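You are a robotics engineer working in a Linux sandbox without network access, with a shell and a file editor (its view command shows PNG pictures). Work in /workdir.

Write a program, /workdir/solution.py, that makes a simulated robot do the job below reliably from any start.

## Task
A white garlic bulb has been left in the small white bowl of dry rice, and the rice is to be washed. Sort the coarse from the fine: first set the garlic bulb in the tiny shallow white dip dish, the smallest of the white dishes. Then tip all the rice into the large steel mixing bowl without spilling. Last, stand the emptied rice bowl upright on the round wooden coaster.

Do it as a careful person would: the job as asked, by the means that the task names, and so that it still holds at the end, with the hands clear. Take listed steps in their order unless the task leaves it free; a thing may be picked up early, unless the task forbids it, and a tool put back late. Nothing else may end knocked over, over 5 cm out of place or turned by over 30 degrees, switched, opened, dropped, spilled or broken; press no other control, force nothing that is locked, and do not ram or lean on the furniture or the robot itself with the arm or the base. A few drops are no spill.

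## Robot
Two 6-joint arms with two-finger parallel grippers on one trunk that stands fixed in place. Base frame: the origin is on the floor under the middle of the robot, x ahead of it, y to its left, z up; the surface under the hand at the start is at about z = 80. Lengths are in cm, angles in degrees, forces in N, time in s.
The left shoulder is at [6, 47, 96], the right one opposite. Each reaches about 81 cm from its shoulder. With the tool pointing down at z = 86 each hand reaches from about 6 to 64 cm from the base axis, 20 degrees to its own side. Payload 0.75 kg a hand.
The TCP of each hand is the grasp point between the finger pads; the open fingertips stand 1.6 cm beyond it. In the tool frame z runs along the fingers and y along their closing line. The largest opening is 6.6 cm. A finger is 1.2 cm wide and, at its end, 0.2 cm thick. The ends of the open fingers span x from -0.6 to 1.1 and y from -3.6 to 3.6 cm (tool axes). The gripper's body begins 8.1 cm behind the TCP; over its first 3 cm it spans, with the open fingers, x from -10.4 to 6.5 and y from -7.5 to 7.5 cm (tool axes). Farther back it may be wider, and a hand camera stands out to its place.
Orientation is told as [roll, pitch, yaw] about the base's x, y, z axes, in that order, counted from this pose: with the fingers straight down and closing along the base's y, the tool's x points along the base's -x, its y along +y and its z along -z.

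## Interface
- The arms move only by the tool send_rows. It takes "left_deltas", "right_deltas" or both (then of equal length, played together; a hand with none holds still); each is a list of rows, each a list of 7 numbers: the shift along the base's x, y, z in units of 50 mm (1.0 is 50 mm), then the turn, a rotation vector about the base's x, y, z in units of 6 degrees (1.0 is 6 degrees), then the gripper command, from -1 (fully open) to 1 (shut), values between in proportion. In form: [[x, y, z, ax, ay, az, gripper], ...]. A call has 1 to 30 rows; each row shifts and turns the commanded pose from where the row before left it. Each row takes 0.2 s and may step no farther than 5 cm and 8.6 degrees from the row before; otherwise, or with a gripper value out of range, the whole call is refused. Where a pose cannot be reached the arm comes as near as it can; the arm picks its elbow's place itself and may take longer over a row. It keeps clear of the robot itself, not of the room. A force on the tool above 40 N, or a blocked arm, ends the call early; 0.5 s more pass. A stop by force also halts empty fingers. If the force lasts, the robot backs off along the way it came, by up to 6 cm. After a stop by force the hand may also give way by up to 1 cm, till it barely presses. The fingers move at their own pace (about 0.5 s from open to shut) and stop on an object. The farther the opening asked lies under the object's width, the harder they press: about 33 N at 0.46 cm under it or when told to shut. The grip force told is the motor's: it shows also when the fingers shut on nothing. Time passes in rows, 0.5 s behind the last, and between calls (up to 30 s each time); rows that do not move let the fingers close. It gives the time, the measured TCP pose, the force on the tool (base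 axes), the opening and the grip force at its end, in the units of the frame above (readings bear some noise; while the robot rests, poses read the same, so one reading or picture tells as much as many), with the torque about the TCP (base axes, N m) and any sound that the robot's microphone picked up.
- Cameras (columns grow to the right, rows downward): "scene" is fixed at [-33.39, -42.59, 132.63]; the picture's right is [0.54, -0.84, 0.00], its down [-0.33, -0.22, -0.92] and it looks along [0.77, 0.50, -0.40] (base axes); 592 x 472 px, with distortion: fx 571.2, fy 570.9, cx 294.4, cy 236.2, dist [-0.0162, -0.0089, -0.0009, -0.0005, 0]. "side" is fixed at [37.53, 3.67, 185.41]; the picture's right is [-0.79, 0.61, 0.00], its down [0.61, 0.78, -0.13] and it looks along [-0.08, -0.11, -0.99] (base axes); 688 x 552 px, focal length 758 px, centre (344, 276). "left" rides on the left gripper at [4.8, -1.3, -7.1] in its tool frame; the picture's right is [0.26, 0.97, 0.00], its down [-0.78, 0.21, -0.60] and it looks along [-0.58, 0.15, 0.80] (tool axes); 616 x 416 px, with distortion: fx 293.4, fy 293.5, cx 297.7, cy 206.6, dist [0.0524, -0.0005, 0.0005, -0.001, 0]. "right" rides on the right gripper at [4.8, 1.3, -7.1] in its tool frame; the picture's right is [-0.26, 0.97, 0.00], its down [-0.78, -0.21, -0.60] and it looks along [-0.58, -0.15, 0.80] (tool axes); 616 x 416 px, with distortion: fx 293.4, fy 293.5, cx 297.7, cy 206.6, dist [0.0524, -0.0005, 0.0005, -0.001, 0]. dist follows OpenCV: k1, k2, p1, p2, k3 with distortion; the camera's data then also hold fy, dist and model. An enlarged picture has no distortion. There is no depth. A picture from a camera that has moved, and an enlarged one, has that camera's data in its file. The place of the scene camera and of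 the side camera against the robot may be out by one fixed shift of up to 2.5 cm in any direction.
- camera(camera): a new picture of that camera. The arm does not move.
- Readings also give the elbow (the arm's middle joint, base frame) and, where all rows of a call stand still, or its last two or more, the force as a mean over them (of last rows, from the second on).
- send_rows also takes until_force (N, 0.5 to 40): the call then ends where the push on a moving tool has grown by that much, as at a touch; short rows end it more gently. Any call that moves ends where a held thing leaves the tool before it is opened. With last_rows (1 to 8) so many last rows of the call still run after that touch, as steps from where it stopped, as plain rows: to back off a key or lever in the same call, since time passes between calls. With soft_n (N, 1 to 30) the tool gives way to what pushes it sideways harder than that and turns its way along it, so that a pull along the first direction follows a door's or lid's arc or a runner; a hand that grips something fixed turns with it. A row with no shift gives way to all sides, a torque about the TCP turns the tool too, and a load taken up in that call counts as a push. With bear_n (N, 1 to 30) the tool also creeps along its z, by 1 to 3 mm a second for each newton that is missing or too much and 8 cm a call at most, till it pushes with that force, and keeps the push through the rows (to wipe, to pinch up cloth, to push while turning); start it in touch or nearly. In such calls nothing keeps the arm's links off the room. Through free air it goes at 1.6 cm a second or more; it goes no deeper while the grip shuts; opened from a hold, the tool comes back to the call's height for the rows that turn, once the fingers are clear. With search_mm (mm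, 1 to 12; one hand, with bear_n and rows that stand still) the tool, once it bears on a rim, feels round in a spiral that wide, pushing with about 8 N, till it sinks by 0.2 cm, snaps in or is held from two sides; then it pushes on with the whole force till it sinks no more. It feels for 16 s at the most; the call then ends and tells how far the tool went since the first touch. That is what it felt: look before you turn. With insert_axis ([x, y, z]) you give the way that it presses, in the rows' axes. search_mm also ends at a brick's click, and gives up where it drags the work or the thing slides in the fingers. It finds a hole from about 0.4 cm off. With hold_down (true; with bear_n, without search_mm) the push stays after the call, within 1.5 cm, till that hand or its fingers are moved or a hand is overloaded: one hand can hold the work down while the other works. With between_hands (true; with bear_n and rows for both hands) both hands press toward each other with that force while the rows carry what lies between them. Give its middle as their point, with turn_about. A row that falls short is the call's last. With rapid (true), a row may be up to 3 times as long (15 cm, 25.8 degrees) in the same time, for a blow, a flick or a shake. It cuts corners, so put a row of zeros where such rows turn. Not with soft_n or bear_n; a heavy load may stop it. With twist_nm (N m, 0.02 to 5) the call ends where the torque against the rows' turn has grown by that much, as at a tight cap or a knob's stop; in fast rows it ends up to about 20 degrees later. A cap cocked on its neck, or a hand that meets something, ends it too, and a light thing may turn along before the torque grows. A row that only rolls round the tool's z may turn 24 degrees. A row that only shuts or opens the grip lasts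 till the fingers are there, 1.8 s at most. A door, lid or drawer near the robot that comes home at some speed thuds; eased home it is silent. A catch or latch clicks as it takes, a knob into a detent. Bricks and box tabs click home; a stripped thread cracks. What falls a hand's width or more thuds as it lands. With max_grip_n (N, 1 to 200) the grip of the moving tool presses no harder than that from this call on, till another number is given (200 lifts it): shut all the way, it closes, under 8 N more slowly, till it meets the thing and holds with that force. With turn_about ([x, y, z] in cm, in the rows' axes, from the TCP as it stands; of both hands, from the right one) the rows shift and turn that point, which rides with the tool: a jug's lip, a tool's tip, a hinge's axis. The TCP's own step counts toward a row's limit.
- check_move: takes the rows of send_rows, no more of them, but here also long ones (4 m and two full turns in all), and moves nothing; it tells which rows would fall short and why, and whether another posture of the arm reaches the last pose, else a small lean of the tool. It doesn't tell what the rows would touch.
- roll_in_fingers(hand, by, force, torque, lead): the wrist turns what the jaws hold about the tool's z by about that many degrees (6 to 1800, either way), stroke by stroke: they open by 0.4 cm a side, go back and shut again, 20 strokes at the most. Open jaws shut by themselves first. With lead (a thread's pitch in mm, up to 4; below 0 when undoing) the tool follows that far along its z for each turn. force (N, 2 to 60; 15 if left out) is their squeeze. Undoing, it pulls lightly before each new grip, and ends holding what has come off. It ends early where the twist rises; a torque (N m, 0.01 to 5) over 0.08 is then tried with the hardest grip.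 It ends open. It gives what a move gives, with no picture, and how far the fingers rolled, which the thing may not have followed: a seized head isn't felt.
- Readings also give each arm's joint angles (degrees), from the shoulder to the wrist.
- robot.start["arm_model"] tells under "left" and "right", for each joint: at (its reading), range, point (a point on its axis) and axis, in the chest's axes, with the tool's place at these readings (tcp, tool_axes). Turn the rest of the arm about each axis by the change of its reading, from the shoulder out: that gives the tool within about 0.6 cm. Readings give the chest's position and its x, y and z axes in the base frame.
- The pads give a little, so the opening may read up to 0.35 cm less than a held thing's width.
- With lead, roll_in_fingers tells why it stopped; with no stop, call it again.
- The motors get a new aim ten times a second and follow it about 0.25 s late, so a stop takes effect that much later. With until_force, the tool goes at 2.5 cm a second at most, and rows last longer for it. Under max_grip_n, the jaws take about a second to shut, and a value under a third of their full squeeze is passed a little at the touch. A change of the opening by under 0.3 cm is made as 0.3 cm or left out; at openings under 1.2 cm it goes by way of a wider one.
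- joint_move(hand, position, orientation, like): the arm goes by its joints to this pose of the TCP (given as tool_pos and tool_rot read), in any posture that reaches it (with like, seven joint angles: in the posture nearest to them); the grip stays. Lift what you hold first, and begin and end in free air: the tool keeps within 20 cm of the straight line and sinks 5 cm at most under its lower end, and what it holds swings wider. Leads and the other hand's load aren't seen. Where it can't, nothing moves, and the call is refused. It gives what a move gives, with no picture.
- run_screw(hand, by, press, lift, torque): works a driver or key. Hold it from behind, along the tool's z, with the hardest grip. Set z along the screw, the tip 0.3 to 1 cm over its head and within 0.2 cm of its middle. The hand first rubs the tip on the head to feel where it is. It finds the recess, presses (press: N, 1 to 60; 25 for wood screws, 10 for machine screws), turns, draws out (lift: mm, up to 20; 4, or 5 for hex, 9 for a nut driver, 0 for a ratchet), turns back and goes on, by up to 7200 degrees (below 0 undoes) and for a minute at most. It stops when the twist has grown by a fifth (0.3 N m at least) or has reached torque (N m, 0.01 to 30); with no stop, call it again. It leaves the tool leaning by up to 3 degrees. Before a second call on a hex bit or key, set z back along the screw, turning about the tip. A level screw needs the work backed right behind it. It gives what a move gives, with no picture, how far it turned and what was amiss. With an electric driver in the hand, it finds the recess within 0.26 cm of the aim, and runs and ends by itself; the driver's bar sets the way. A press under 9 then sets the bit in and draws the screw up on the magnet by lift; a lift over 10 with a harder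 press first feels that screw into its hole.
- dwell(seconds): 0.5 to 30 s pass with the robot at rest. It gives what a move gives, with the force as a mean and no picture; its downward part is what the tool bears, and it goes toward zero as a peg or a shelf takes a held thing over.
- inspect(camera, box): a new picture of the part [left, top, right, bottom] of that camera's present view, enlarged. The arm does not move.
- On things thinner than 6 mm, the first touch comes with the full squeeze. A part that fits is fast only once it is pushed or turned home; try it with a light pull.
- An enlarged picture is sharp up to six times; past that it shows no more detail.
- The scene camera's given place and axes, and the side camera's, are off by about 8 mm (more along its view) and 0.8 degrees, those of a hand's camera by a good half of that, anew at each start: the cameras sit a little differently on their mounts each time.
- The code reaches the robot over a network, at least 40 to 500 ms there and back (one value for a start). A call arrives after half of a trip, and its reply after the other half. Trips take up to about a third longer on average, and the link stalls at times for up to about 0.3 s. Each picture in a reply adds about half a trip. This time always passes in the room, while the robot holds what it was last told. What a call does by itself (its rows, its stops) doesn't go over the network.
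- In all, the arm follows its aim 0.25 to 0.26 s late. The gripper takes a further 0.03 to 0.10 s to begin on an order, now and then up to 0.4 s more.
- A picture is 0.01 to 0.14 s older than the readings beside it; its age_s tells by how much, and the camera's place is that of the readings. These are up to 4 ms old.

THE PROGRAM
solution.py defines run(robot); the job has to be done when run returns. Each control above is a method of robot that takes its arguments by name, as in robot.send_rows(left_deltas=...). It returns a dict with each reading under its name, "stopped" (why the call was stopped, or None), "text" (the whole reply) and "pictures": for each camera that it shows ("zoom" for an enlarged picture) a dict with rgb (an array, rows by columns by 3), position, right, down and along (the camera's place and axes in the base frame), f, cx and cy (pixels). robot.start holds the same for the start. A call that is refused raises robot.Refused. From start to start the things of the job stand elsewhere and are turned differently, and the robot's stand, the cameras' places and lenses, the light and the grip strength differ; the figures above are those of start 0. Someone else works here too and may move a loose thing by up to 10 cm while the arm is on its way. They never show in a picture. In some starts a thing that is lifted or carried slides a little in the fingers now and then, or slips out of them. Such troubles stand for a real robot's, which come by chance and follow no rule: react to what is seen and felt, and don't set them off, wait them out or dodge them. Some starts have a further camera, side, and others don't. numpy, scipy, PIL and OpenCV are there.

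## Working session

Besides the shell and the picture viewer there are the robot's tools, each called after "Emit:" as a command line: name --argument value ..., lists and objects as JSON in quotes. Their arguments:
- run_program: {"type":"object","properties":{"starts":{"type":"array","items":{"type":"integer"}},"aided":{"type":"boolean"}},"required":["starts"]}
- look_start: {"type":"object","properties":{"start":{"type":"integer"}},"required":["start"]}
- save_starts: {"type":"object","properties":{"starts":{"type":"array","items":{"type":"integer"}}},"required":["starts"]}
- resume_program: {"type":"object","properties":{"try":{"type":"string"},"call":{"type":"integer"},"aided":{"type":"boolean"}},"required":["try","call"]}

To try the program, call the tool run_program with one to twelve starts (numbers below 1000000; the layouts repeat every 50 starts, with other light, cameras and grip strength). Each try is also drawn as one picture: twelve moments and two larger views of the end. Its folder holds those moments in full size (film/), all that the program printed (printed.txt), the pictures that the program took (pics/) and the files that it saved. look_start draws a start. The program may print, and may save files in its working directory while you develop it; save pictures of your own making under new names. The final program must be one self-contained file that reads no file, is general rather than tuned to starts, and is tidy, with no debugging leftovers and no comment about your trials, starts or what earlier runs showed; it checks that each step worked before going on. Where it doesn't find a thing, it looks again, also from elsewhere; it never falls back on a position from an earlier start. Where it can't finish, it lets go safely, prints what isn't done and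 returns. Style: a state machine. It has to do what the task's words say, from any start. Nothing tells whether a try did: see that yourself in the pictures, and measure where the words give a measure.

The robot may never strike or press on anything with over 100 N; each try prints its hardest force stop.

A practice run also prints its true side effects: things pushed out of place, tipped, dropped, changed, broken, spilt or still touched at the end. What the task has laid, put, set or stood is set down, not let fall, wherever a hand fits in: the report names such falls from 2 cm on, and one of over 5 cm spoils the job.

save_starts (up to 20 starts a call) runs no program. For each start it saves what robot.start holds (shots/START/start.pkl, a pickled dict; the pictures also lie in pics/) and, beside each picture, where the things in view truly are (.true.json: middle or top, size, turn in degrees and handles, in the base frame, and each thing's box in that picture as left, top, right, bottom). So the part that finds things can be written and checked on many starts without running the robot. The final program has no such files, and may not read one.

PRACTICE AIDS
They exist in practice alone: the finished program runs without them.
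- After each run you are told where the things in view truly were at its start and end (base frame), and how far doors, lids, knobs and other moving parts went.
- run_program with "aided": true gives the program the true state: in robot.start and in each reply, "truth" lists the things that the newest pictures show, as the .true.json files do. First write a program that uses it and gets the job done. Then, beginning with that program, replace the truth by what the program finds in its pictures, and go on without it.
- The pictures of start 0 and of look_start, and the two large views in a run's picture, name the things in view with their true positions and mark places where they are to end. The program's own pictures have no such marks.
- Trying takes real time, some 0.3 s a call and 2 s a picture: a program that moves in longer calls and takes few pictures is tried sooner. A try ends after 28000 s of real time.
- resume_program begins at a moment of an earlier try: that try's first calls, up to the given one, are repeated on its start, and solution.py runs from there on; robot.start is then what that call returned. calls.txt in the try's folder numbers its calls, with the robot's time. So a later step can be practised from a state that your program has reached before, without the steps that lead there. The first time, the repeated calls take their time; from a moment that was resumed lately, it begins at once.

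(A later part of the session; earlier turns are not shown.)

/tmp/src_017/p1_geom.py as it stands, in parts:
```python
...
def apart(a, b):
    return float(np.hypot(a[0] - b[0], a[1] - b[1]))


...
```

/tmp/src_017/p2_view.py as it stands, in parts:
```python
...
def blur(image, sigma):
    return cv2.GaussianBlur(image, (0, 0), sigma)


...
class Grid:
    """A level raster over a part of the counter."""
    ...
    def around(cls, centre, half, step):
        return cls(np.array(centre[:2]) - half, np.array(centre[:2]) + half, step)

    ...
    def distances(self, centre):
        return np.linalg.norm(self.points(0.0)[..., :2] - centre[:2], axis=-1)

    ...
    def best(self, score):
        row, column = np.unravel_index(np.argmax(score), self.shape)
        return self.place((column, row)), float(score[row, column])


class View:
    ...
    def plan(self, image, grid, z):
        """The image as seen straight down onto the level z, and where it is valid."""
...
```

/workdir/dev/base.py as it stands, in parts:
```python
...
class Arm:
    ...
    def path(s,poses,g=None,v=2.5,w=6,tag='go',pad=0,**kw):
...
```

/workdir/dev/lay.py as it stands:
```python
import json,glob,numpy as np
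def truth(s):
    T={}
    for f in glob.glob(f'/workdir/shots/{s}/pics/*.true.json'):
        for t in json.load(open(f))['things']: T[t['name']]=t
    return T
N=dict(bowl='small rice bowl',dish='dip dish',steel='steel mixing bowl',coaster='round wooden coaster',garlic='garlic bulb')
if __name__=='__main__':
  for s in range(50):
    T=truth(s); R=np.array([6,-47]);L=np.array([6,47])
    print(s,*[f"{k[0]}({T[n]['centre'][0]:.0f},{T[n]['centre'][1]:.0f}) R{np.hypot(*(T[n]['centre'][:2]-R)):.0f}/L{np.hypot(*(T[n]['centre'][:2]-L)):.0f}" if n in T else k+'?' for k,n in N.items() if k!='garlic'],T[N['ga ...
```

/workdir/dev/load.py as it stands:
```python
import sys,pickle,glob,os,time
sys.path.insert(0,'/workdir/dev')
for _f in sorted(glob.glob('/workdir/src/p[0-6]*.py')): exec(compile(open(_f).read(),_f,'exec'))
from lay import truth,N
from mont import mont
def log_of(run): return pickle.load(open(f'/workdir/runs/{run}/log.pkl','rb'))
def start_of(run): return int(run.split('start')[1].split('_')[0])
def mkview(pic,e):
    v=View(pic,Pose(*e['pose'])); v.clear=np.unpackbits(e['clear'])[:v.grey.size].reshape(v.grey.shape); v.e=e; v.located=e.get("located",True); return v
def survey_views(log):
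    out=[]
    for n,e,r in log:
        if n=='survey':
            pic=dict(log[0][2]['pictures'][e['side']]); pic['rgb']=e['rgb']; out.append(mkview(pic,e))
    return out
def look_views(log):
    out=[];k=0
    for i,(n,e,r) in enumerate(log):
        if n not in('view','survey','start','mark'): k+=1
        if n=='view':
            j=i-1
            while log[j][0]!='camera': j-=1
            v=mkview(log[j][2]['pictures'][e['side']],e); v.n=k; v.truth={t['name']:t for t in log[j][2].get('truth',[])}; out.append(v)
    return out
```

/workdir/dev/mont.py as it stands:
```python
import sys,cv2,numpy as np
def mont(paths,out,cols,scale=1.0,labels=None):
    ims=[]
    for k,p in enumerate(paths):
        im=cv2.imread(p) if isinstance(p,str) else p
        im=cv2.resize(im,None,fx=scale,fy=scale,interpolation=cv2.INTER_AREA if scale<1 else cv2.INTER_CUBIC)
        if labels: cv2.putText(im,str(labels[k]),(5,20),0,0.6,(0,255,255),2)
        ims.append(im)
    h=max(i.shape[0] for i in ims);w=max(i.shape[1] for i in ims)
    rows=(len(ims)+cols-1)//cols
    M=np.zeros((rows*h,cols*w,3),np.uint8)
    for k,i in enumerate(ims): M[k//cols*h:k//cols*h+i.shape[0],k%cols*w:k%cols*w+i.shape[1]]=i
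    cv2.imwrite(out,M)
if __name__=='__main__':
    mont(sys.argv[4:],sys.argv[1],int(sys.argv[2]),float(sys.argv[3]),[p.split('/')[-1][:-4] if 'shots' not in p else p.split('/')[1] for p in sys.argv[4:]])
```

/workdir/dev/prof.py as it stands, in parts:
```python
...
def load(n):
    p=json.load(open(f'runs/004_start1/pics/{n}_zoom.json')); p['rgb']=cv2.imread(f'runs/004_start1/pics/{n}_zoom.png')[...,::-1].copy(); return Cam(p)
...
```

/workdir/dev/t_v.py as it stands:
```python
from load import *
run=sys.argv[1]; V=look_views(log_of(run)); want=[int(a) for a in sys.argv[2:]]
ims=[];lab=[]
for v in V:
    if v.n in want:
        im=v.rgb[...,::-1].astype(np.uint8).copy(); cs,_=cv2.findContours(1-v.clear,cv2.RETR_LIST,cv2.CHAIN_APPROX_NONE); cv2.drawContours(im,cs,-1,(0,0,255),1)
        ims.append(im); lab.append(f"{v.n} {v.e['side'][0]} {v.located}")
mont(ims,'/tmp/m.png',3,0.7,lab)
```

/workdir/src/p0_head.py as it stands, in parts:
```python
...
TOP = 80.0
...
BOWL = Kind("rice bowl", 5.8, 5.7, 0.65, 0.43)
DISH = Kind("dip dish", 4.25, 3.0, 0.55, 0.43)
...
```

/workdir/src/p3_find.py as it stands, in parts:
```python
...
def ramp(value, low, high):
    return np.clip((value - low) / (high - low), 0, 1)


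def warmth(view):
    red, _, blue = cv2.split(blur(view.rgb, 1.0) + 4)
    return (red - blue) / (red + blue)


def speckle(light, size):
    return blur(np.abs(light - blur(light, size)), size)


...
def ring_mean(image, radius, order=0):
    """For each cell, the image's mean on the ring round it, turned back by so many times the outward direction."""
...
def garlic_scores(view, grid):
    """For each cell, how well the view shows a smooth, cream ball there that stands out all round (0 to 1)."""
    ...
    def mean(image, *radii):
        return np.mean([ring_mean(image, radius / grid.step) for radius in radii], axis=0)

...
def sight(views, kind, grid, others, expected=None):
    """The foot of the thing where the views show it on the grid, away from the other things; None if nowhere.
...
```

```bash
cd /workdir; grep -n -A200 "put_garlic" runs/022_start55/notes.txt | cut -c1-150 | head -130; echo; grep -n -B12 -A12 "EXC" runs/022_start45/notes.txt | cut -c1-170
```

```text
49:STATE put_garlic
50-  #33 73.70 r 8 [37.97, -11.82, 91.11] [2.5, -1.1, 39.5] F [-11.4, -13.3, -2.8] w 5.35 13.70  err [ 0.1  0.  -0.2] 0.4 sag [0.4 0.1 0.7]
51-       truth g[38.4, -11.9, 90.4] t11 f87.2
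52-  #34 75.20 r 3 [37.98, -11.79, 91.12] [2.6, -1.1, 39.5] F [-6.9, -9.0, 1.0] w 6.60 0.10 
53-       truth g[40.9, -7.8, 82.5] t106 f78.6
54-  #35 78.70 r 5 [38.0, -11.76, 91.15] [2.6, -1.2, 39.5] F [-5.6, -5.7, 0.8] w 0.00 2.60 
55-EXC Trouble('the garlic bulb is not in the hand')
56-STATE recover
57-  #36 80.20 r 3 [38.0, -11.75, 91.14] [2.6, -1.2, 39.5] F [0.0, 0.2, 1.9] w 3.19 0.10 
58-  #37 82.50 r 8 [37.88, -11.74, 94.25] [2.6, -1.3, 39.5] F [-0.6, 0.8, -7.7] w 3.19 0.20  err [-0.1  0.   0.1] 0.1 sag [0.5 0.  0.6]
59-  #38 84.50 r 6 [38.21, -11.89, 97.28] [2.6, -1.3, 39.4] F [-0.2, 0.2, -7.7] w 3.19 0.10  err [ 0.2 -0.1  0.1] 0.1 sag [0.4 0.3 0.5]
60-  #39 86.00 r 3 [38.23, -11.94, 97.46] [2.6, -1.4, 39.1] F [-2.7, -2.4, -7.7] w 6.60 0.00 
61-STATE review
62-  #40 88.70 r 10 [33.84, -6.13, 100.97] [2.6, -1.4, 54.7] F [-5.2, -8.8, -2.0] w 6.60 0.10  err [ 0.   0.2 -0.3] 0.5 sag [0.2 0.2 0.8]
63-  #41 look r True tool [ 33.91  -5.92 100.58] shift [ 0.07  0.21 -0.39] tilt [-2.48 -1.59 -0.05]
64-     sight dip dish [35.08 -4.07 80.  ]
65-     garlic_in dip dish None
66-STATE seek_garlic
67-  #42 92.30 r 12 [37.77, -18.74, 101.82] [2.8, -1.5, 42.2] F [13.1, 13.4, 5.3] w 6.60 0.10  err [ 0.1 -0.2  0.4] 0.4 sag [0.3 0.4 0.3]
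68-  #43 look r True tool [ 37.74 -18.49 101.48] shift [-0.03  0.25 -0.34] tilt [-2.67 -1.07  0.18]
69-     sight rice bowl [ 39.67 -16.72  80.  ]
70-     garlic_in rice bowl None
71-  #44 94.80 r 6 [36.35, -13.62, 101.04] [2.7, -1.6, 47.8] F [-12.1, -12.9, -5.5] w 6.60 0.10  err [ 0.1  0.1 -0.3] 0.4 sag [0.2 0.4 0.6]
72-  #45 look r True tool [ 36.36 -13.38 100.69] shift [ 0.01  0.24 -0.35] tilt [-2.63 -1.34  0.12]
73-     sight garlic bulb [40.2 -8.2 80. ]
74-  #46 98.10 r 10 [38.21, -10.26, 101.26] [2.5, -1.5, 48.4] F [-3.7, -5.4, 0.2] w 6.60 0.10  err [-0.3  0.1 -0.1] 0.4 sag [0.3 0.1 0.7]
75-  #47 look r True tool [ 38.21  -9.99 100.89] shift [-0.    0.27 -0.37] tilt [-2.63 -1.4  -0.1 ]
76-     sight garlic bulb [40.2 -8.3 80. ]
77-STATE take_garlic
78-  #48 102.90 r 17 [39.99, -8.1, 97.24] [1.2, -2.5, 110.1] F [-15.0, -17.0, -6.1] w 6.60 0.00  err [-0.1  0.1 -0.1] 0.9 sag [0.3 0.  0.8]
79-  #49 look r True tool [39.87 -7.91 96.87] shift [-0.12  0.19 -0.37] tilt [-2.32 -1.4  -0.  ]
80-  #50 106.30 r 11 [39.99, -8.28, 88.38] [0.7, -2.7, 110.2] F [-0.2, 0.2, 4.0] w 6.60 0.10  err [-0.2 -0.2  0.1] 0.3 sag [0.6 0.  0.7]
81-  #51 look r True tool [39.81 -8.16 88.07] shift [-0.18  0.12 -0.31] tilt [-2.34 -1.4   0.56]
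82-     sight garlic bulb [40.1 -7.9 80. ]
83-  #52 109.30 r 9 [40.06, -7.87, 85.06] [0.7, -2.6, 109.5] F [4.0, 2.0, 5.4] w 6.60 0.10  err [-0.1 -0.3 -0.1] 0.2 sag [0.8 0.1 0.9]
84-  #53 111.90 r 9 [40.2, -7.65, 83.26] [0.3, -2.8, 109.5] F [2.3, 0.6, 7.1] w 6.60 0.00  err [ 0.1 -0.   0.1] 0.3 sag [0.8 0.2 0.8]
85-  #54 114.40 r 5 [40.38, -7.57, 83.21] [-0.3, -2.9, 109.4] F [10.8, 11.7, 8.1] w 4.60 13.70 
86-       truth g[41.8, -9.1, 83.1] t82 f79.0 c[46.5, -5.2, 80.7] t0 f80.0
87-  #55 116.70 r 8 [40.81, -7.45, 84.65] [0.5, -2.8, 109.3] F [-14.0, -14.8, -0.6] w 4.60 13.80  err [-0.1  0.1 -0.1] 0.2 sag [0.8 0.1 0.9]
88-       truth g[42.2, -8.9, 84.5] t83 f80.4
89-  #56 120.00 r 13 [41.2, -7.32, 91.01] [0.7, -2.5, 109.0] F [2.1, 1.1, -7.7] w 4.60 14.10  err [ 0.4  0.1 -0.3] 0.5 sag [0.4 0.3 1.2]
90-       truth g[42.6, -8.7, 90.8] t83 f86.8
91:STATE put_garlic
92-  #57 look r True tool [41.02 -7.15 90.66] shift [-0.18  0.17 -0.35] tilt [-2.4  -1.43  0.33]
93-  #58 127.20 r 30 [35.45, -2.45, 91.45] [2.4, 1.6, -50.0] F [-7.0, -10.8, -1.3] w 4.60 13.30 
94-       truth g[34.2, -1.9, 91.1] t83 f87.1
95-  #59 128.10 r 1 [35.45, -2.44, 91.44] [2.5, 1.6, -50.0] F [-6.4, -10.6, -0.8] w 4.60 13.20  err [-0.1  0.1  0. ] 2.4 sag [0.4 0.2 1.2]
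96-  #60 look r True tool [35.49 -2.49 91.05] shift [ 0.04 -0.05 -0.39] tilt [-2.4  -1.51  0.33]
97-     sight dip dish None
98-  #61 131.50 r 11 [33.31, -2.13, 99.44] [0.6, 2.6, -50.3] F [2.6, 2.6, -7.4] w 4.60 13.70  err [-0.   0.2  0. ] 0.3 sag [0.2 0.  1.2]
99-       truth g[32.1, -1.4, 99.2] t83 f95.1
100-  #62 look r True tool [33.38 -2.08 98.95] shift [ 0.07  0.05 -0.49] tilt [-2.46 -1.56 -0.14]
101-     sight dip dish None
102-STATE put_back
103-  #63 138.80 r 30 [38.05, -6.38, 93.84] [4.6, -1.7, 66.7] F [2.4, 3.9, 5.5] w 4.60 13.90 
104-       truth g[38.3, -8.3, 93.6] t84 f89.5
105-  #64 142.40 r 15 [39.66, -7.98, 91.74] [3.2, -4.0, 109.6] F [-0.1, 0.8, 4.1] w 4.60 13.40  err [-0.2 -0.4  0.3] 2.8 sag [0.7 0.2 0.9]
106-       truth g[41.1, -9.4, 91.5] t84 f87.4
107-  #65 145.80 r 13 [39.92, -7.58, 85.03] [0.5, -3.0, 110.5] F [2.8, 2.5, 5.5] w 4.60 13.10  err [ 0.  -0.   0.1] 0.4 sag [0.7 0.2 0.8]
108-       truth g[41.4, -9.0, 84.8] t83 f80.8 b[40.0, -17.3, 82.8] t0 f80.0
109-  #66 147.90 r 7 [39.79, -7.55, 83.73] [0.7, -2.7, 109.9] F [0.2, -1.1, 4.4] w 4.60 13.40  err [-0.1 -0.  -0.2] 0.3 sag [0.8 0.1 0.9]
110-       truth g[41.2, -9.0, 83.6] t83 f79.5
111-  #67 149.40 r 3 [39.76, -7.54, 83.61] [0.8, -2.7, 109.9] F [-3.6, -4.9, 3.2] w 5.39 0.10 
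112-       truth g[40.8, -8.2, 82.8] t94 f79.3
113-  #68 151.70 r 8 [39.81, -7.42, 86.59] [0.8, -2.7, 110.0] F [-0.3, -0.9, -8.6] w 5.39 0.10  err [ 0.   0.1 -0. ] 0.1 sag [0.6 0.1 0.9]
114-  #69 154.60 r 11 [40.04, -7.2, 97.8] [0.6, -3.0, 110.0] F [-2.5, -1.5, -7.6] w 5.39 0.20  err [0.3 0.3 0.3] 0.4 sag [0.3 0.1 0.6]
115-  #70 156.10 r 3 [40.04, -7.22, 98.1] [0.5, -3.0, 110.1] F [-3.5, -5.8, -8.0] w 6.60 0.10 
116-STATE review
117-  #71 160.20 r 17 [33.76, -6.23, 101.44] [2.7, -1.8, 56.1] F [14.7, 19.5, 5.1] w 6.60 0.10  err [ 0.2 -0.  -0. ] 0.6 sag [0.2 0.2 0.7]
118-  #72 look r True tool [ 33.8   -6.   101.02] shift [ 0.04  0.23 -0.42] tilt [-2.5  -1.66 -0.11]
119-     sight dip dish [35.07 -4.06 80.  ]
120-  #73 162.50 r 5 [33.72, -6.23, 101.41] [2.7, -1.7, 55.7] F [0.8, 0.4, 2.5] w 6.60 0.10  err [ 0.1  0.1 -0. ] 0.6 sag [0.  0.2 0.7]
121-  #74 look r True tool [ 33.79  -6.   101.01] shift [ 0.07  0.23 -0.4 ] tilt [-2.48 -1.61 -0.1 ]
122-     sight dip dish [35.07 -4.06 80.  ]
123-     garlic_in dip dish None
124-STATE seek_garlic
125-  #75 166.20 r 12 [37.65, -18.61, 101.85] [2.8, -1.4, 42.1] F [11.5, 10.1, 2.6] w 6.60 0.10  err [-0.1  0.   0.5] 0.3 sag [0.1 0.2 0.2]
126-  #76 look r True tool [ 37.63 -18.35 101.51] shift [-0.02  0.26 -0.34] tilt [-2.66 -1.07  0.17]
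127-     sight rice bowl [ 39.63 -17.04  80.  ]
128-     garlic_in rice bowl None
129-  #77 170.20 r 12 [38.47, -10.27, 101.03] [2.7, -1.4, 48.5] F [-12.2, -15.3, -6.3] w 6.60 0.00  err [-0.  -0.2 -0.3] 0.6 sag [0.3 0.3 0.5]
130-  #78 look r True tool [ 38.45  -9.99 100.67] shift [-0.02  0.28 -0.36] tilt [-2.63 -1.37 -0.09]
131-     sight garlic bulb [39.8 -8.9 80. ]
132-STATE take_garlic
133-  #79 175.10 r 17 [39.54, -8.59, 97.26] [1.1, -2.3, 110.0] F [-9.2, -11.3, -2.3] w 6.60 0.10  err [-0.1  0.2 -0.1] 1.0 sag [0.2 0.1 0.6]
134-  #80 look r True tool [39.42 -8.4  96.9 ] shift [-0.12  0.19 -0.36] tilt [-2.33 -1.39  0.06]
135-  #81 178.70 r 11 [39.67, -9.04, 88.23] [0.8, -2.4, 110.3] F [1.8, 2.8, 5.8] w 6.60 0.10  err [-0.1 -0.4 -0. ] 0.5 sag [0.6 0.3 0.7]
136-  #82 look r True tool [39.52 -8.89 87.93] shift [-0.15  0.15 -0.3 ] tilt [-2.35 -1.36  0.64]
137-     sight garlic bulb [39.7 -8.2 80. ]
138-  #83 181.80 r 9 [39.58, -7.95, 85.15] [0.5, -2.9, 109.4] F [-11.1, -13.9, 1.3] w 6.60 0.10  err [-0.1  0.  -0. ] 0.2 sag [0.6 0.2 0.7]
139-  #84 184.30 r 9 [39.51, -7.87, 83.29] [0.5, -2.8, 109.3] F [1.8, 3.9, 5.6] w 6.60 0.10  err [-0.2  0.1  0.1] 0.1 sag [ 0.7 -0.   0.6]
140-  #85 186.60 r 5 [39.59, -7.9, 83.22] [0.2, -2.6, 109.4] F [5.6, 6.8, 9.6] w 4.82 13.40 
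141-       truth g[40.7, -8.3, 83.1] t88 f79.9 c[46.1, -5.4, 80.7] t0 f80.0
142-  #86 188.90 r 8 [40.33, -7.54, 84.59] [0.2, -2.8, 109.4] F [-13.9, -14.2, -0.3] w 4.80 13.90  err [ 0.1  0.  -0.1] 0.3 sag [0.7 0.  0.7]
143-       truth g[41.4, -8.0, 84.4] t88 f81.2
144-  #87 192.20 r 13 [40.58, -7.52, 91.09] [0.7, -2.5, 109.6] F [-0.5, -0.4, -8.5] w 4.80 13.70  err [ 0.2  0.  -0.2] 0.6 sag [0.5 0.2 0.9]
145-       truth g[41.7, -7.9, 90.9] t88 f87.7
146:STATE put_garlic
147-  #88 look r True tool [40.4  -7.36 90.75] shift [-0.18  0.16 -0.34] tilt [-2.36 -1.45  0.37]
148-  #89 199.50 r 30 [35.39, -2.7, 91.34] [2.2, 1.4, -50.8] F [-12.0, -18.3, -4.5] w 4.80 13.40 
149-       truth g[34.8, -3.0, 91.1] t88 f87.8
150-  #90 200.40 r 1 [35.39, -2.69, 91.35] [2.2, 1.4, -50.8] F [-10.3, -16.7, -3.0] w 4.80 14.00  err [-0.1 -0.1 -0. ] 2.3 sag [0.7 0.2 1. ]
151-  #91 look r True tool [35.42 -2.73 90.98] shift [ 0.03 -0.04 -0.37] tilt [-2.44 -1.47  0.33]
152-     sight dip dish [35.08 -4.13 80.  ]
153-  #92 203.20 r 8 [35.34, -4.56, 88.52] [0.9, 2.6, -50.6] F [13.6, 18.8, -1.5] w 4.80 13.30  err [ 0.  -0.1  0.1] 0.6 sag [0.8 0.3 0.9]
154-       truth g[34.7, -4.9, 88.3] t88 f85.0
155-  #93 look r True tool [35.35 -4.65 88.17] shift [ 0.01 -0.09 -0.35] tilt [-2.44 -1.38  0.63]
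156-  #94 206.00 r 8 [35.35, -4.45, 85.57] [0.5, 2.9, -50.6] F [2.2, 3.1, 4.7] w 4.80 14.00  err [ 0.  -0.1  0.2] 0.1 sag [0.8 0.3 0.7]
157-       truth g[34.8, -4.8, 85.3] t88 f82.1
158-  #95 208.10 r 7 [35.28, -4.44, 84.24] [0.4, 2.7, -50.5] F [-1.2, -3.3, 3.8] w 4.80 13.50  err [-0.1 -0.1 -0.2] 0.2 sag [0.9 0.3 0.9]
159-       truth g[34.7, -4.8, 84.0] t88 f80.8
160-  #96 209.70 r 3 [35.26, -4.44, 84.21] [0.3, 2.8, -50.5] F [0.3, 0.5, 3.8] w 5.41 0.00 
161-       truth g[35.1, -5.5, 83.2] t106 f79.8
162-  #97 212.00 r 8 [35.42, -4.21, 87.31] [0.6, 3.0, -50.5] F [2.5, 2.1, -7.1] w 5.39 0.00  err [0.2 0.2 0.1] 0.4 sag [0.6 0.3 0.8]
163-  #98 214.70 r 10 [35.25, -4.26, 97.15] [0.2, 3.0, -50.6] F [0.5, -0.1, -8.2] w 5.39 0.00  err [-0.1  0.2 -0.2] 0.2 sag [0.5 0.2 1. ]
164-  #99 216.20 r 3 [35.24, -4.18, 97.52] [0.4, 3.0, -50.6] F [-2.5, -4.2, -8.2] w 6.60 0.10 
165-STATE review
166-  #100 222.10 r 26 [33.74, -5.9, 101.58] [4.1, -0.5, 55.7] F [13.6, 21.1, 4.9] w 6.60 0.20  err [0.1 0.2 0.2] 1.8 sag [0.3 0.1 0.7]
167-  #101 look r True tool [ 33.79  -5.65 101.15] shift [ 0.05  0.25 -0.43] tilt [-2.5  -1.61 -0.1 ]
168-     sight dip dish [35.08 -4.07 80.  ]
169-     garlic_in dip dish None
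170-STATE seek_garlic
171-  #102 226.20 r 14 [37.84, -18.96, 101.82] [3.1, -1.7, 41.6] F [13.7, 12.9, 4.3] w 6.60 0.10  err [ 0.1 -0.   0.4] 0.6 sag [0.2 0.2 0.3]
172-  #103 look r True tool [ 37.82 -18.68 101.47] shift [-0.02  0.28 -0.35] tilt [-2.68 -1.05  0.19]
173-     sight rice bowl [ 39.63 -17.04  80.  ]
174-     garlic_in rice bowl None
175-  #104 230.00 r 12 [38.11, -10.46, 101.05] [2.4, -2.0, 48.9] F [-13.0, -14.7, -6.9] w 6.60 0.00  err [ 0.  -0.1 -0.3] 0.2 sag [0.3 0.3 0.6]
176-  #105 look r True tool [ 38.08 -10.2  100.69] shift [-0.03  0.26 -0.36] tilt [-2.63 -1.41 -0.06]
177-     sight garlic bulb None
178-  #106 232.90 r 8 [36.14, -12.87, 110.58] [2.8, -6.3, 48.7] F [2.6, 2.4, -6.0] w 6.60 0.10  err [0.3 0.1 0.2] 0.1 sag [-0.   0.4  0.4]

46-       truth g[45.1, -6.9, 84.1] t11 f81.1
47-  #32 71.30 r 6 [45.11, -6.91, 84.63] [-0.4, -9.4, 48.9] F [0.1, -1.3, 4.8] w 6.10 0.00  err [-0.  -0.1  0.1] 0.2 sag [ 0.5 -0.1  1.5]
48-  #33 73.30 r 5 [45.09, -6.95, 84.53] [-0.5, -9.2, 49.3] F [-3.9, -4.8, 2.3] w 5.31 13.30 
49-  #34 76.50 r 13 [45.23, -6.72, 90.62] [-0.4, -8.9, 49.4] F [-0.6, -1.4, -9.4] w 5.29 13.70  err [ 0.1  0.2 -0.3] 0.3 sag [ 0.3 -0.2  1.8]
50-       truth g[45.2, -6.6, 90.2] t11 f87.1
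51-STATE put_garlic
52-  #35 83.00 r 30 [38.28, 5.74, 90.72] [-0.5, -9.3, 49.5] F [0.8, 0.7, 2.8] w 5.29 13.40 
53-       truth g[38.2, 5.9, 90.3] t11 f87.2
54-  #36 84.00 r 2 [38.27, 5.74, 90.69] [-0.5, -9.3, 49.5] F [-0.7, -0.5, 2.5] w 5.29 13.00  err [ 0.2 -0.1  0.1] 0.4 sag [0.2 0.1 1.7]
55-  #37 85.40 r 3 [38.25, 5.8, 90.78] [-0.4, -9.1, 49.4] F [-3.2, -6.1, 0.6] w 6.59 0.10 
56-       truth g[44.8, 0.6, 81.9] t132 f77.6
57-  #38 88.90 r 5 [38.13, 5.71, 89.14] [-0.8, -7.7, 49.6] F [7.6, 11.5, -1.1] w 0.00 19.00 
58:EXC Trouble('the garlic bulb is not in the hand')
59-STATE recover
60-  #39 90.50 r 3 [38.13, 5.72, 89.48] [-0.8, -7.9, 49.6] F [-3.0, -6.5, -3.4] w 3.20 0.00 
61-  #40 91.70 r 8 [37.81, 5.4, 90.73] [-0.9, -7.4, 49.6] F [0.5, -0.4, -8.2] w 3.20 0.00  right hand out of reach, approached as far as the arm can=row 3 (row 3: the arm
62:EXC Trouble('the right arm fell short: out of reach')
63-STATE recover
64-  #41 92.80 r 3 [37.81, 5.39, 90.81] [-0.9, -7.5, 49.6] F [1.0, -0.9, -7.6] w 3.20 0.10 
65-  #42 95.00 r 8 [37.25, 4.96, 95.42] [-0.6, -9.4, 49.6] F [6.6, 9.6, -2.8] w 3.20 0.00  err [-0.3 -0.1  1.6] 1.9 sag [-0.1 -0.2 -1.7]
66-  #43 96.60 r 5 [36.71, 4.02, 94.28] [-1.4, -5.6, 49.7] F [9.0, 17.3, -0.4] w 3.20 0.10  err [-0.5 -0.7 -2.7] 2.0 sag [-0.1 -0.2  0.3]
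67-  #44 97.90 r 3 [36.67, 3.97, 94.26] [-1.4, -5.4, 49.7] F [10.5, 19.0, -1.0] w 6.60 0.00 
68-STATE review
69-  #45 99.20 r 9 [36.54, 3.78, 95.62] [-1.2, -5.9, 49.6] F [-0.7, -1.9, -5.4] w 6.60 0.10  right hand out of reach, approached as far as the arm can=row 3 (row 3: the a
70:EXC Trouble('the right arm fell short: out of reach')
71-STATE recover
72-  #46 101.50 r 8 [36.27, 3.42, 98.05] [-1.1, -7.0, 49.6] F [1.0, 0.5, -6.8] w 6.60 0.00  err [-0.2 -0.3  1.1] 1.1 sag [ 0.1 -0.  -1.2]
73-  #47 103.10 r 5 [36.1, 3.38, 95.51] [-1.2, -4.5, 49.7] F [-4.4, -8.1, -5.4] w 6.60 0.00  err [-0.3 -0.3 -1.4] 1.4 sag [ 0.3 -0.1  0.2]
74-  #48 109.70 r 30 [45.94, -31.29, 114.98] [-0.7, -4.1, 21.3] F [20.0, 10.4, 13.1] w 6.60 0.00 
75-  #49 113.20 r 15 [30.06, -50.28, 119.07] [0.0, -2.8, -1.1] F [8.3, -0.4, 7.6] w 6.60 0.10  err [0.3 0.  3.1] 2.9 sag [ 0.  -0.2 -1.8]
76-  #50 114.40 l 3 [29.85, 50.86, 117.05] [1.4, 1.0, 1.5] F [1.4, -0.4, -0.3] w 6.60 0.20 
77-  #51 115.60 l 3 [29.84, 50.86, 117.05] [1.4, 1.0, 1.5] F [1.4, 0.0, 1.1] w 6.60 0.10 
78-STATE review
79-  #52 119.80 l 18 [33.29, 13.98, 100.65] [-0.6, 3.2, -49.1] F [-9.1, 11.8, -3.0] w 6.60 0.10  err [-0.5 -0.1 -0.5] 0.9 sag [0.3 0.1 0.3]
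80-  #53 look l True tool [ 33.22  13.48 100.47] shift [-0.07 -0.5  -0.18] tilt [-1.37 -2.02 -1.42]
81-     sight dip dish [35.26 11.66 80.  ]
82-     garlic_in dip dish None
```

```bash
cd /workdir/dev; grep -n "sight garlic\|garlic_in dip\|look" ../runs/022_start55/notes.txt | tail -22 | cut -c1-90; python3 t_v.py 022_start55 51 60 62 91 101 105
```

```text
176:  #105 look r True tool [ 38.08 -10.2  100.69] shift [-0.03  0.26 -0.36] tilt [-2.63 -
177:     sight garlic bulb None
179:  #107 look r True tool [ 36.14 -12.51 110.12] shift [ 0.    0.36 -0.46] tilt [-2.53 -
180:     sight garlic bulb None
182:  #109 look r True tool [ 26.84 -10.74 108.42] shift [ 0.25  0.31 -0.3 ] tilt [-1.97 -
183:     sight garlic bulb None
185:  #111 look r True tool [ 39.21 -21.07 107.43] shift [-0.23  0.32 -0.59] tilt [-2.54 -
186:     sight garlic bulb [34.6 -4.2 80. ]
188:  #113 look r True tool [ 33.27  -6.53 100.93] shift [ 0.09  0.2  -0.4 ] tilt [-2.46 -
189:     sight garlic bulb [34.9 -4.2 80. ]
192:  #115 look r True tool [ 33.6   -6.33 101.03] shift [ 0.06  0.23 -0.41] tilt [-2.49 -
194:     garlic_in dip dish None
197:  #117 look r True tool [ 37.77 -18.39 101.61] shift [-0.03  0.28 -0.35] tilt [-2.69 -
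201:  #119 look r True tool [ 33.57  -6.54 100.47] shift [ 0.07  0.21 -0.39] tilt [-2.49 -
202:     sight garlic bulb [34.9 -4.2 80. ]
205:  #121 look r True tool [ 33.61  -6.12 101.  ] shift [ 0.05  0.23 -0.4 ] tilt [-2.49 -
207:     garlic_in dip dish None
210:  #123 look r True tool [ 37.85 -18.82 101.55] shift [-0.05  0.26 -0.34] tilt [-2.71 -
214:  #125 look r True tool [ 33.46  -6.14 100.44] shift [ 0.05  0.21 -0.38] tilt [-2.46 -
215:     sight garlic bulb [34.9 -4.2 80. ]
218:  #127 look r True tool [ 33.6   -6.12 100.87] shift [ 0.05  0.24 -0.4 ] tilt [-2.49 -
220:     garlic_in dip dish None
```

View /tmp/m.png

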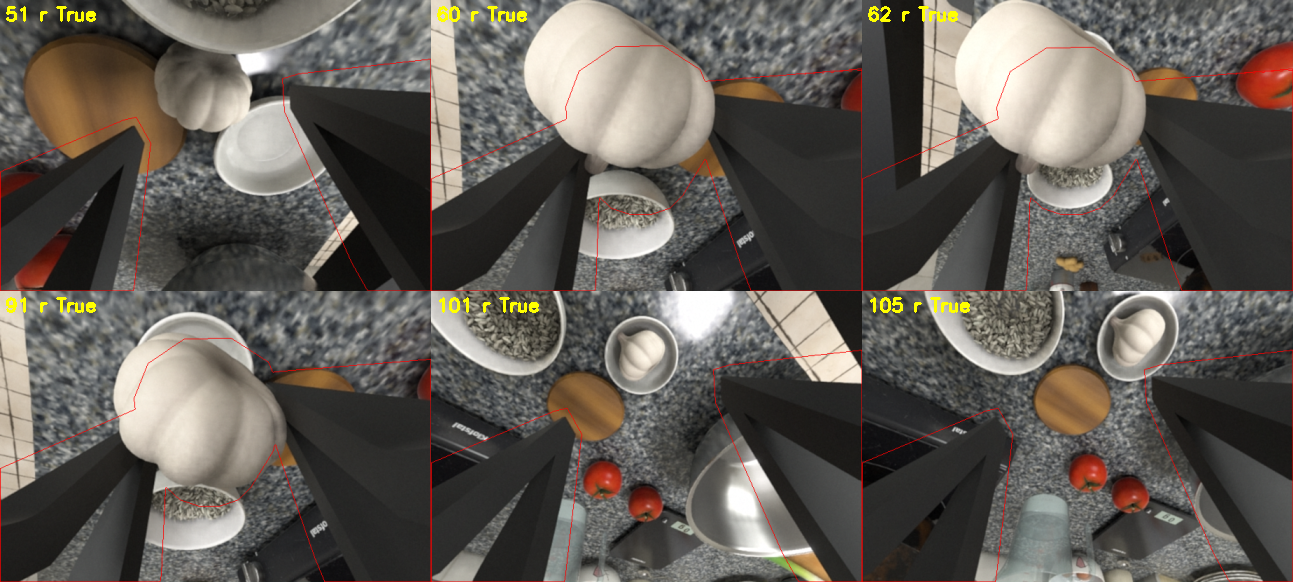

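```bash
cd /workdir/dev; cat > t_gi.py <<'E'
from load import *
from multiprocessing import Pool
def one(run):
    out=[]
    try: V=look_views(log_of(run))
    except Exception as e: return out
    for v in V:
        T=v.truth; tool=v.e['tool'][0]
        if not v.located or not 99<tool[2]<112 or v.e['tool'][1][2,2]>-0.9: continue
        if v.clear.mean()<0.5: continue
        for kind,nm in((DISH,'dip dish'),(BOWL,'small rice bowl')):
            if nm not in T: continue
            c=np.array(T[nm]['centre'])
            if apart(c,tool)>(5 if tool[2]<104 else 12) or c[2]>85: continue
            foot=sight([v],kind,Grid.around(c,3,0.2),{},c)
            if foot is None: continue
            g=T.get('garlic bulb'); gin=g is not None and apart(g['centre'],c)<2.5
            if g is not None and g['centre'][2]>86: continue
            out.append(dict(run=run,n=v.n,kind=kind.name,gin=gin,foot=foot,tilt=g and g.get('tilt'),g=g and g['centre'],pic=dict(rgb=v.rgb.astype(np.uint8),f=v.lens.matrix[0,0],fy=v.lens.matrix[1,1],cx=v.lens.matrix[0,2],cy=v.lens.matrix[1,2],dist=v.lens.dist),e=v.e))
    return out
runs=sorted(os.path.basename(os.path.dirname(f)) for f in glob.glob('/workdir/runs/0*/log.pkl') if int(os.path.basename(os.path.dirname(f))[:3])>=12)
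with Pool(2) as p: R=[x for r in p.map(one,runs) for x in r]
pickle.dump(R,open('/tmp/gi.pkl','wb')); print(len(runs),len(R))
E
time python3 t_gi.py
cat > t_gi2.py <<'E'
from load import *
R=pickle.load(open('/tmp/gi.pkl','rb'))
for r in R:
    v=mkview(r['pic'],r['e']); kind=DISH if r['kind']=='dip dish' else BOWL; foot=r['foot']
    grid=Grid.around(foot,kind.radius+3,0.1); r['p'],r['s']=grid.best(garlic_scores(v,grid)*(grid.distances(foot)<kind.radius-1.5))
for k in('dip dish','rice bowl'):
    for gin in(True,False):
        S=sorted([r for r in R if r['kind']==k and r['gin']==gin],key=lambda r:r['s'] if gin else -r['s'])
        print(k,gin,len(S),'median %.2f'%S[len(S)//2]['s'],*[f"{r['run'][:3]}_{r['run'][9:]}:{r['n']}:t{r['tilt']}={r['s']:.2f}" for r in S[:14]])
E
python3 t_gi2.py
```

```text
86 0
real	0m5.186s
user	0m5.331s
sys	0m4.214s
Traceback (most recent call last):
  File "/workdir/dev/t_gi2.py", line 9, in <module>
    print(k,gin,len(S),'median %.2f'%S[len(S)//2]['s'],*[f"{r['run'][:3]}_{r['run'][9:]}:{r['n']}:t{r['tilt']}={r['s']:.2f}" for r in S[:14]])
                                     ~^^^^^^^^^^^
IndexError: list index out of range
```

```bash
cd /workdir/dev; python3 - <<'E'
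from load import *
V=look_views(log_of('022_start55'))
for v in V[:8]: print(v.n,v.located,np.round(v.e['tool'][0]),v.e['tool'][1][2,2].round(2),v.clear.mean().round(2),list(v.truth)[:6])
E
ls /workdir/runs/*/log.pkl | wc -l
```

```text
16 True [ 33.  -6. 100.] -1.0 0.63 ['garlic bulb', 'dip dish', 'small rice bowl', 'steel mixing bowl', 'round wooden coaster', 'tomato']
18 True [ 37. -18. 102.] -1.0 0.63 ['garlic bulb', 'dip dish', 'small rice bowl', 'steel mixing bowl', 'round wooden coaster', 'induction plate heat dial']
20 True [ 40. -17.  97.] -1.0 0.63 ['garlic bulb', 'dip dish', 'small rice bowl', 'steel mixing bowl', 'round wooden coaster', 'induction plate heat dial']
22 True [ 40. -16.  89.] -1.0 0.63 ['garlic bulb', 'dip dish', 'small rice bowl', 'steel mixing bowl', 'round wooden coaster', 'induction plate heat dial']
41 True [ 34.  -6. 101.] -1.0 0.63 ['garlic bulb', 'dip dish', 'small rice bowl', 'steel mixing bowl', 'round wooden coaster', 'tomato']
43 True [ 38. -18. 101.] -1.0 0.63 ['garlic bulb', 'dip dish', 'small rice bowl', 'steel mixing bowl', 'round wooden coaster', 'induction plate heat dial']
45 True [ 36. -13. 101.] -1.0 0.63 ['garlic bulb', 'dip dish', 'small rice bowl', 'steel mixing bowl', 'round wooden coaster', 'induction plate heat dial']
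47 True [ 38. -10. 101.] -1.0 0.63 ['garlic bulb', 'dip dish', 'small rice bowl', 'steel mixing bowl', 'round wooden coaster', 'tomato']
104
```

```bash
cd /workdir/dev; sed -i 's/Grid.around(c,3,0.2)/Grid.around(c,10,0.2)/' t_gi.py; python3 t_gi.py && python3 t_gi2.py
```

```text
86 570
dip dish True 186 median 0.78 022_55:109:t107=0.39 022_55:113:t107=0.44 022_55:125:t107=0.44 022_55:101:t107=0.45 022_55:119:t107=0.45 022_55:115:t107=0.46 022_55:127:t107=0.46 022_55:121:t107=0.46 022_55:107:t107=0.47 022_50:69:t125=0.54 022_50:115:t125=0.56 022_52:114:t3=0.57 022_52:67:t3=0.58 020_41:45:t0=0.59
dip dish False 116 median 0.03 015_10:16:t0=0.31 014_10:16:t0=0.31 018_44:16:t0=0.27 017_44:16:t0=0.21 018_29:16:t0=0.21 020_31:16:t0=0.21 020_35:16:t0=0.21 020_38:16:t0=0.17 020_41:16:t0=0.14 022_55:16:t0=0.13 018_39:18:t0=0.13 019_39:18:t0=0.13 017_22:17:t0=0.13 017_39:18:t0=0.13
rice bowl True 97 median 0.80 017_26:18:t0=0.75 012_1:18:t0=0.75 016_11:18:t0=0.75 013_2:41:t7=0.75 013_2:64:t10=0.76 013_1:18:t0=0.76 022_50:18:t0=0.76 021_50:18:t0=0.76 018_26:18:t0=0.76 013_9:41:t27=0.77 013_2:133:t8=0.77 017_46:20:t0=0.77 020_28:18:t0=0.77 021_54:18:t0=0.77
rice bowl False 171 median 0.11 017_16:76:t0=0.41 017_39:80:t0=0.40 017_6:99:t0=0.37 015_6:95:t9=0.35 020_36:68:t5=0.33 018_39:81:t5=0.32 017_46:95:t0=0.26 017_12:91:t0=0.25 021_50:60:t120=0.22 022_56:92:t119=0.19 015_10:49:t3=0.18 022_59:44:t7=0.18 020_30:47:t4=0.17 017_39:49:t0=0.17
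```

```bash
cd /workdir/dev; cat > t_gi3.py <<'E'
from load import *
R=pickle.load(open('/tmp/gi.pkl','rb'))
def parts(view,grid):
    z = TOP + 3.0
    light, valid = view.plan(view.light, grid, z)
    warm = warmth(view)
    warm = view.plan(warm - np.median(warm[view.clear > 0]), grid, z)[0]
    rough = ramp(speckle(blur(light, 0.07 / grid.step), 0.2 / grid.step), 0.022, 0.05)
    glare = ramp(light, np.log(245), np.log(258))
    skin = valid * (1 - rough) * np.maximum(ramp(warm, 0.015, 0.04) * ramp(warm, 0.2, 0.13), glare)
    def mean(image, *radii):
        return np.mean([ring_mean(image, radius / grid.step) for radius in radii], axis=0)
    seen = np.maximum(mean(valid, 2.7, 3.0), 0.7)
    brighter = mean(light, 1.0, 1.8) - mean(light * valid, 2.7, 3.0) / seen
    return dict(skin=mean(skin,1,1.5,2),rough=mean(rough*valid,2.7,3)/seen,br=brighter,warm=mean(warm,1,1.5,2),imgs=(skin,rough,warm))
if __name__=='__main__':
  for r in R:
    v=mkview(r['pic'],r['e']); kind=DISH if r['kind']=='dip dish' else BOWL; foot=r['foot']
    grid=Grid.around(foot,kind.radius+3,0.1); P=parts(v,grid); s=P['skin']*P['rough']*ramp(P['br'],-.1,.1)*(grid.distances(foot)<kind.radius-1.5)
    i=np.unravel_index(s.argmax(),s.shape); r['s']=s[i]; r['P']={k:P[k][i] for k in('skin','rough','br','warm')}; r['im']=v.plan(v.rgb,grid,83)[0][...,::-1].astype(np.uint8); r['imgs']=P['imgs']
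  ims=[];lab=[]
  for k,gin,n in(('dip dish',True,12),('dip dish',False,8),('rice bowl',False,4)):
    S=sorted([r for r in R if r['kind']==k and r['gin']==gin],key=lambda r:r['s'] if gin else -r['s']); seen=set()
    for r in S:
        if r['run'][9:] in seen: continue
        seen.add(r['run'][9:])
        print(k,gin,r['run'],r['n'],'%.2f'%r['s'],{a:round(float(b),2) for a,b in r['P'].items()})
        g=lambda a:cv2.resize(np.dstack([(np.clip(a,0,1)*255).astype(np.uint8)]*3),(150,150))
        ims.append(np.hstack([cv2.resize(r['im'],(150,150)),g(r['imgs'][0]),g(r['imgs'][1])])); lab.append('%s %.2f'%(r['run'][9:],r['s']))
        if len(seen)>=n*0.75: break
  mont(ims,'/tmp/m.png',3,1.0,lab)
E
python3 t_gi3.py
```

```text
dip dish True 022_start55 109 0.39 {'skin': 0.6, 'rough': 0.64, 'br': 0.17, 'warm': 0.04}
dip dish True 022_start50 69 0.54 {'skin': 0.69, 'rough': 0.79, 'br': 0.48, 'warm': 0.04}
dip dish True 022_start52 114 0.57 {'skin': 0.77, 'rough': 0.74, 'br': 0.36, 'warm': 0.06}
dip dish True 020_start41 45 0.59 {'skin': 0.79, 'rough': 0.75, 'br': 0.58, 'warm': 0.05}
dip dish True 021_start51 39 0.61 {'skin': 0.73, 'rough': 0.83, 'br': 0.57, 'warm': 0.05}
dip dish True 018_start16 45 0.63 {'skin': 0.77, 'rough': 0.82, 'br': 0.52, 'warm': 0.05}
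dip dish True 022_start57 71 0.64 {'skin': 0.81, 'rough': 0.79, 'br': 0.59, 'warm': 0.04}
dip dish True 014_start6 43 0.64 {'skin': 0.69, 'rough': 0.93, 'br': 0.66, 'warm': 0.04}
dip dish True 016_start22 46 0.64 {'skin': 0.74, 'rough': 0.87, 'br': 0.51, 'warm': 0.05}
dip dish False 015_start10 16 0.31 {'skin': 0.74, 'rough': 0.43, 'br': 0.31, 'warm': 0.0}
dip dish False 018_start44 16 0.27 {'skin': 0.63, 'rough': 0.43, 'br': 0.31, 'warm': 0.01}
dip dish False 018_start29 16 0.21 {'skin': 0.43, 'rough': 0.49, 'br': 0.13, 'warm': 0.03}
dip dish False 020_start31 16 0.21 {'skin': 0.4, 'rough': 0.53, 'br': 0.36, 'warm': 0.0}
dip dish False 020_start35 16 0.21 {'skin': 0.43, 'rough': 0.48, 'br': 0.23, 'warm': 0.03}
dip dish False 020_start38 16 0.17 {'skin': 0.41, 'rough': 0.4, 'br': 0.11, 'warm': 0.03}
rice bowl False 017_start16 76 0.41 {'skin': 0.56, 'rough': 0.74, 'br': 0.1, 'warm': 0.04}
rice bowl False 017_start39 80 0.40 {'skin': 0.53, 'rough': 0.74, 'br': 0.11, 'warm': 0.04}
rice bowl False 017_start6 99 0.37 {'skin': 0.44, 'rough': 0.84, 'br': 0.1, 'warm': 0.05}
```

View /tmp/m.png

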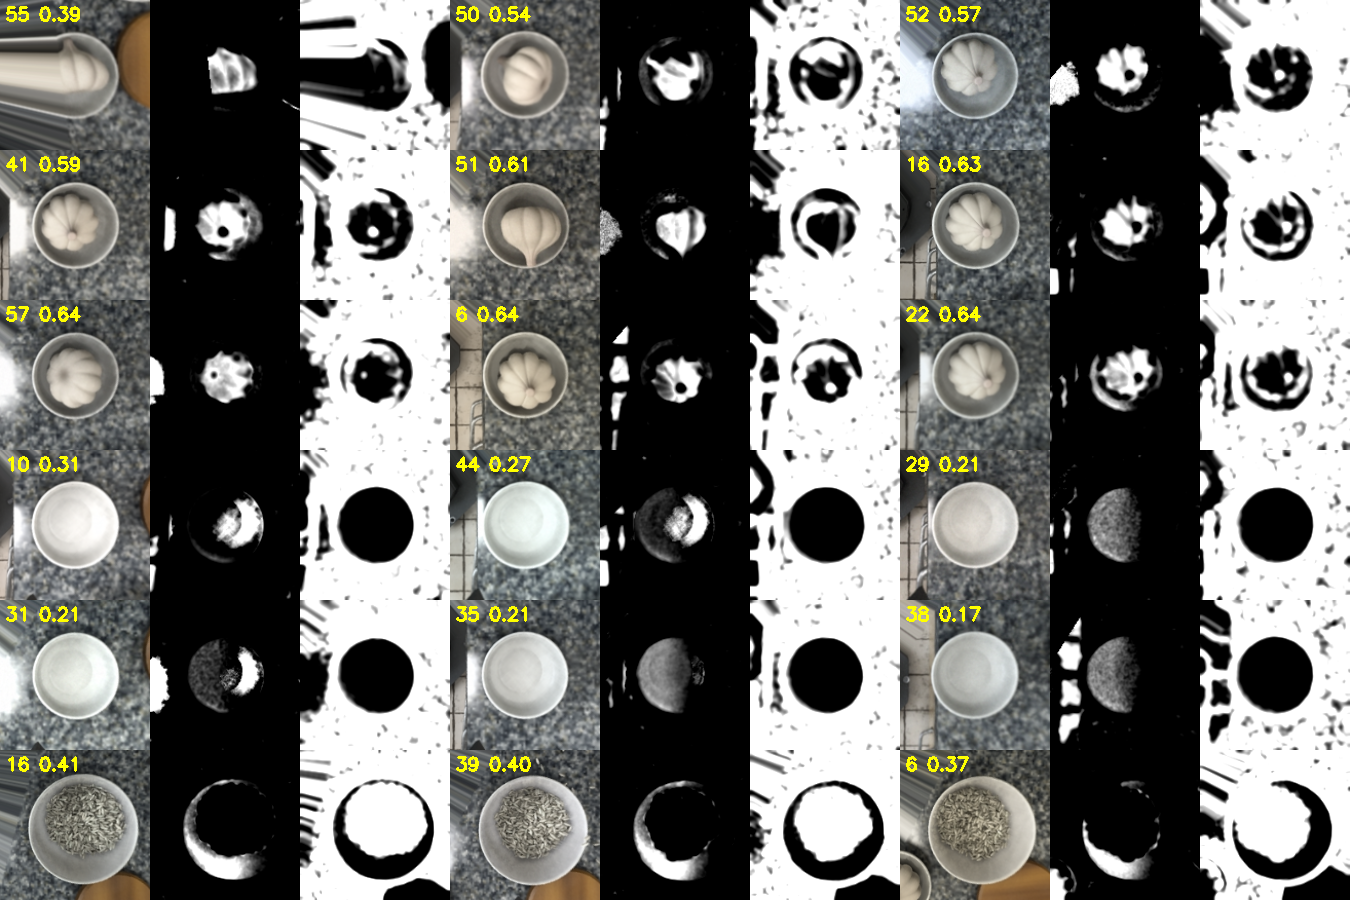

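```bash
cd /workdir/dev; cat > t_gi4.py <<'E'
from load import *
R=pickle.load(open('/tmp/gi.pkl','rb'))
for r in R:
    v=mkview(r['pic'],r['e']); kind=DISH if r['kind']=='dip dish' else BOWL; foot=r['foot']
    grid=Grid.around(foot,kind.radius+3,0.1); G=garlic_scores(v,grid); D=grid.distances(foot)
    r['s15']=grid.best(G*(D<kind.radius-1.5))[1]; r['p'],r['s23']=grid.best(G*(D<kind.radius-2.3)); r['off']=apart(grid.best(G*(D<kind.radius-1.5))[0],foot)
    light,valid=v.plan(v.light,grid,83.0); m=(D<kind.radius-0.9)&(valid>0)
    r['std']=light[m].std(); r['edge']=speckle(blur(light,0.7),2.0)[m].mean()*10
for key in('s15','s23','std','edge','off'):
  for k in('dip dish','rice bowl'):
    a=np.sort([r[key] for r in R if r['kind']==k and r['gin']]); b=np.sort([r[key] for r in R if r['kind']==k and not r['gin']])
    print(key,k,'with',np.round(np.r_[a[:4],a[12],np.median(a),a[-3:]],2),'without',np.round(np.r_[np.median(b),b[-5:]],2))
E
python3 t_gi4.py
```

```text
s15 dip dish with [0.39 0.44 0.44 0.45 0.58 0.78 0.91 0.91 0.91] without [0.03 0.21 0.21 0.27 0.31 0.31]
s15 rice bowl with [0.75 0.75 0.75 0.75 0.77 0.8  0.87 0.88 0.89] without [0.11 0.33 0.35 0.37 0.4  0.41]
s23 dip dish with [0.39 0.44 0.44 0.45 0.58 0.78 0.91 0.91 0.91] without [0.02 0.21 0.21 0.27 0.3  0.31]
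s23 rice bowl with [0.75 0.75 0.75 0.75 0.77 0.8  0.87 0.88 0.89] without [0.03 0.13 0.13 0.26 0.26 0.27]
std dip dish with [0.23 0.23 0.27 0.27 0.3  0.33 0.36 0.36 0.36] without [0.09 0.12 0.13 0.13 0.13 0.13]
std rice bowl with [0.21 0.21 0.22 0.22 0.23 0.24 0.34 0.34 0.35] without [0.24 0.3  0.3  0.3  0.31 0.31]
edge dip dish with [0.24 0.25 0.26 0.28 0.34 0.42 0.51 0.51 0.51] without [0.08 0.09 0.09 0.09 0.09 0.09]
edge rice bowl with [0.38 0.4  0.4  0.4  0.44 0.51 0.79 0.8  0.82] without [0.8  1.09 1.09 1.09 1.1  1.12]
off dip dish with [0.02 0.1  0.13 0.14 0.22 0.54 1.26 1.41 1.42] without [2.46 2.7  2.72 2.73 2.74 2.74]
off rice bowl with [0.06 0.06 0.08 0.08 0.1  0.15 0.78 0.94 1.8 ] without [4.28 4.3  4.3  4.3  4.3  4.3 ]
```

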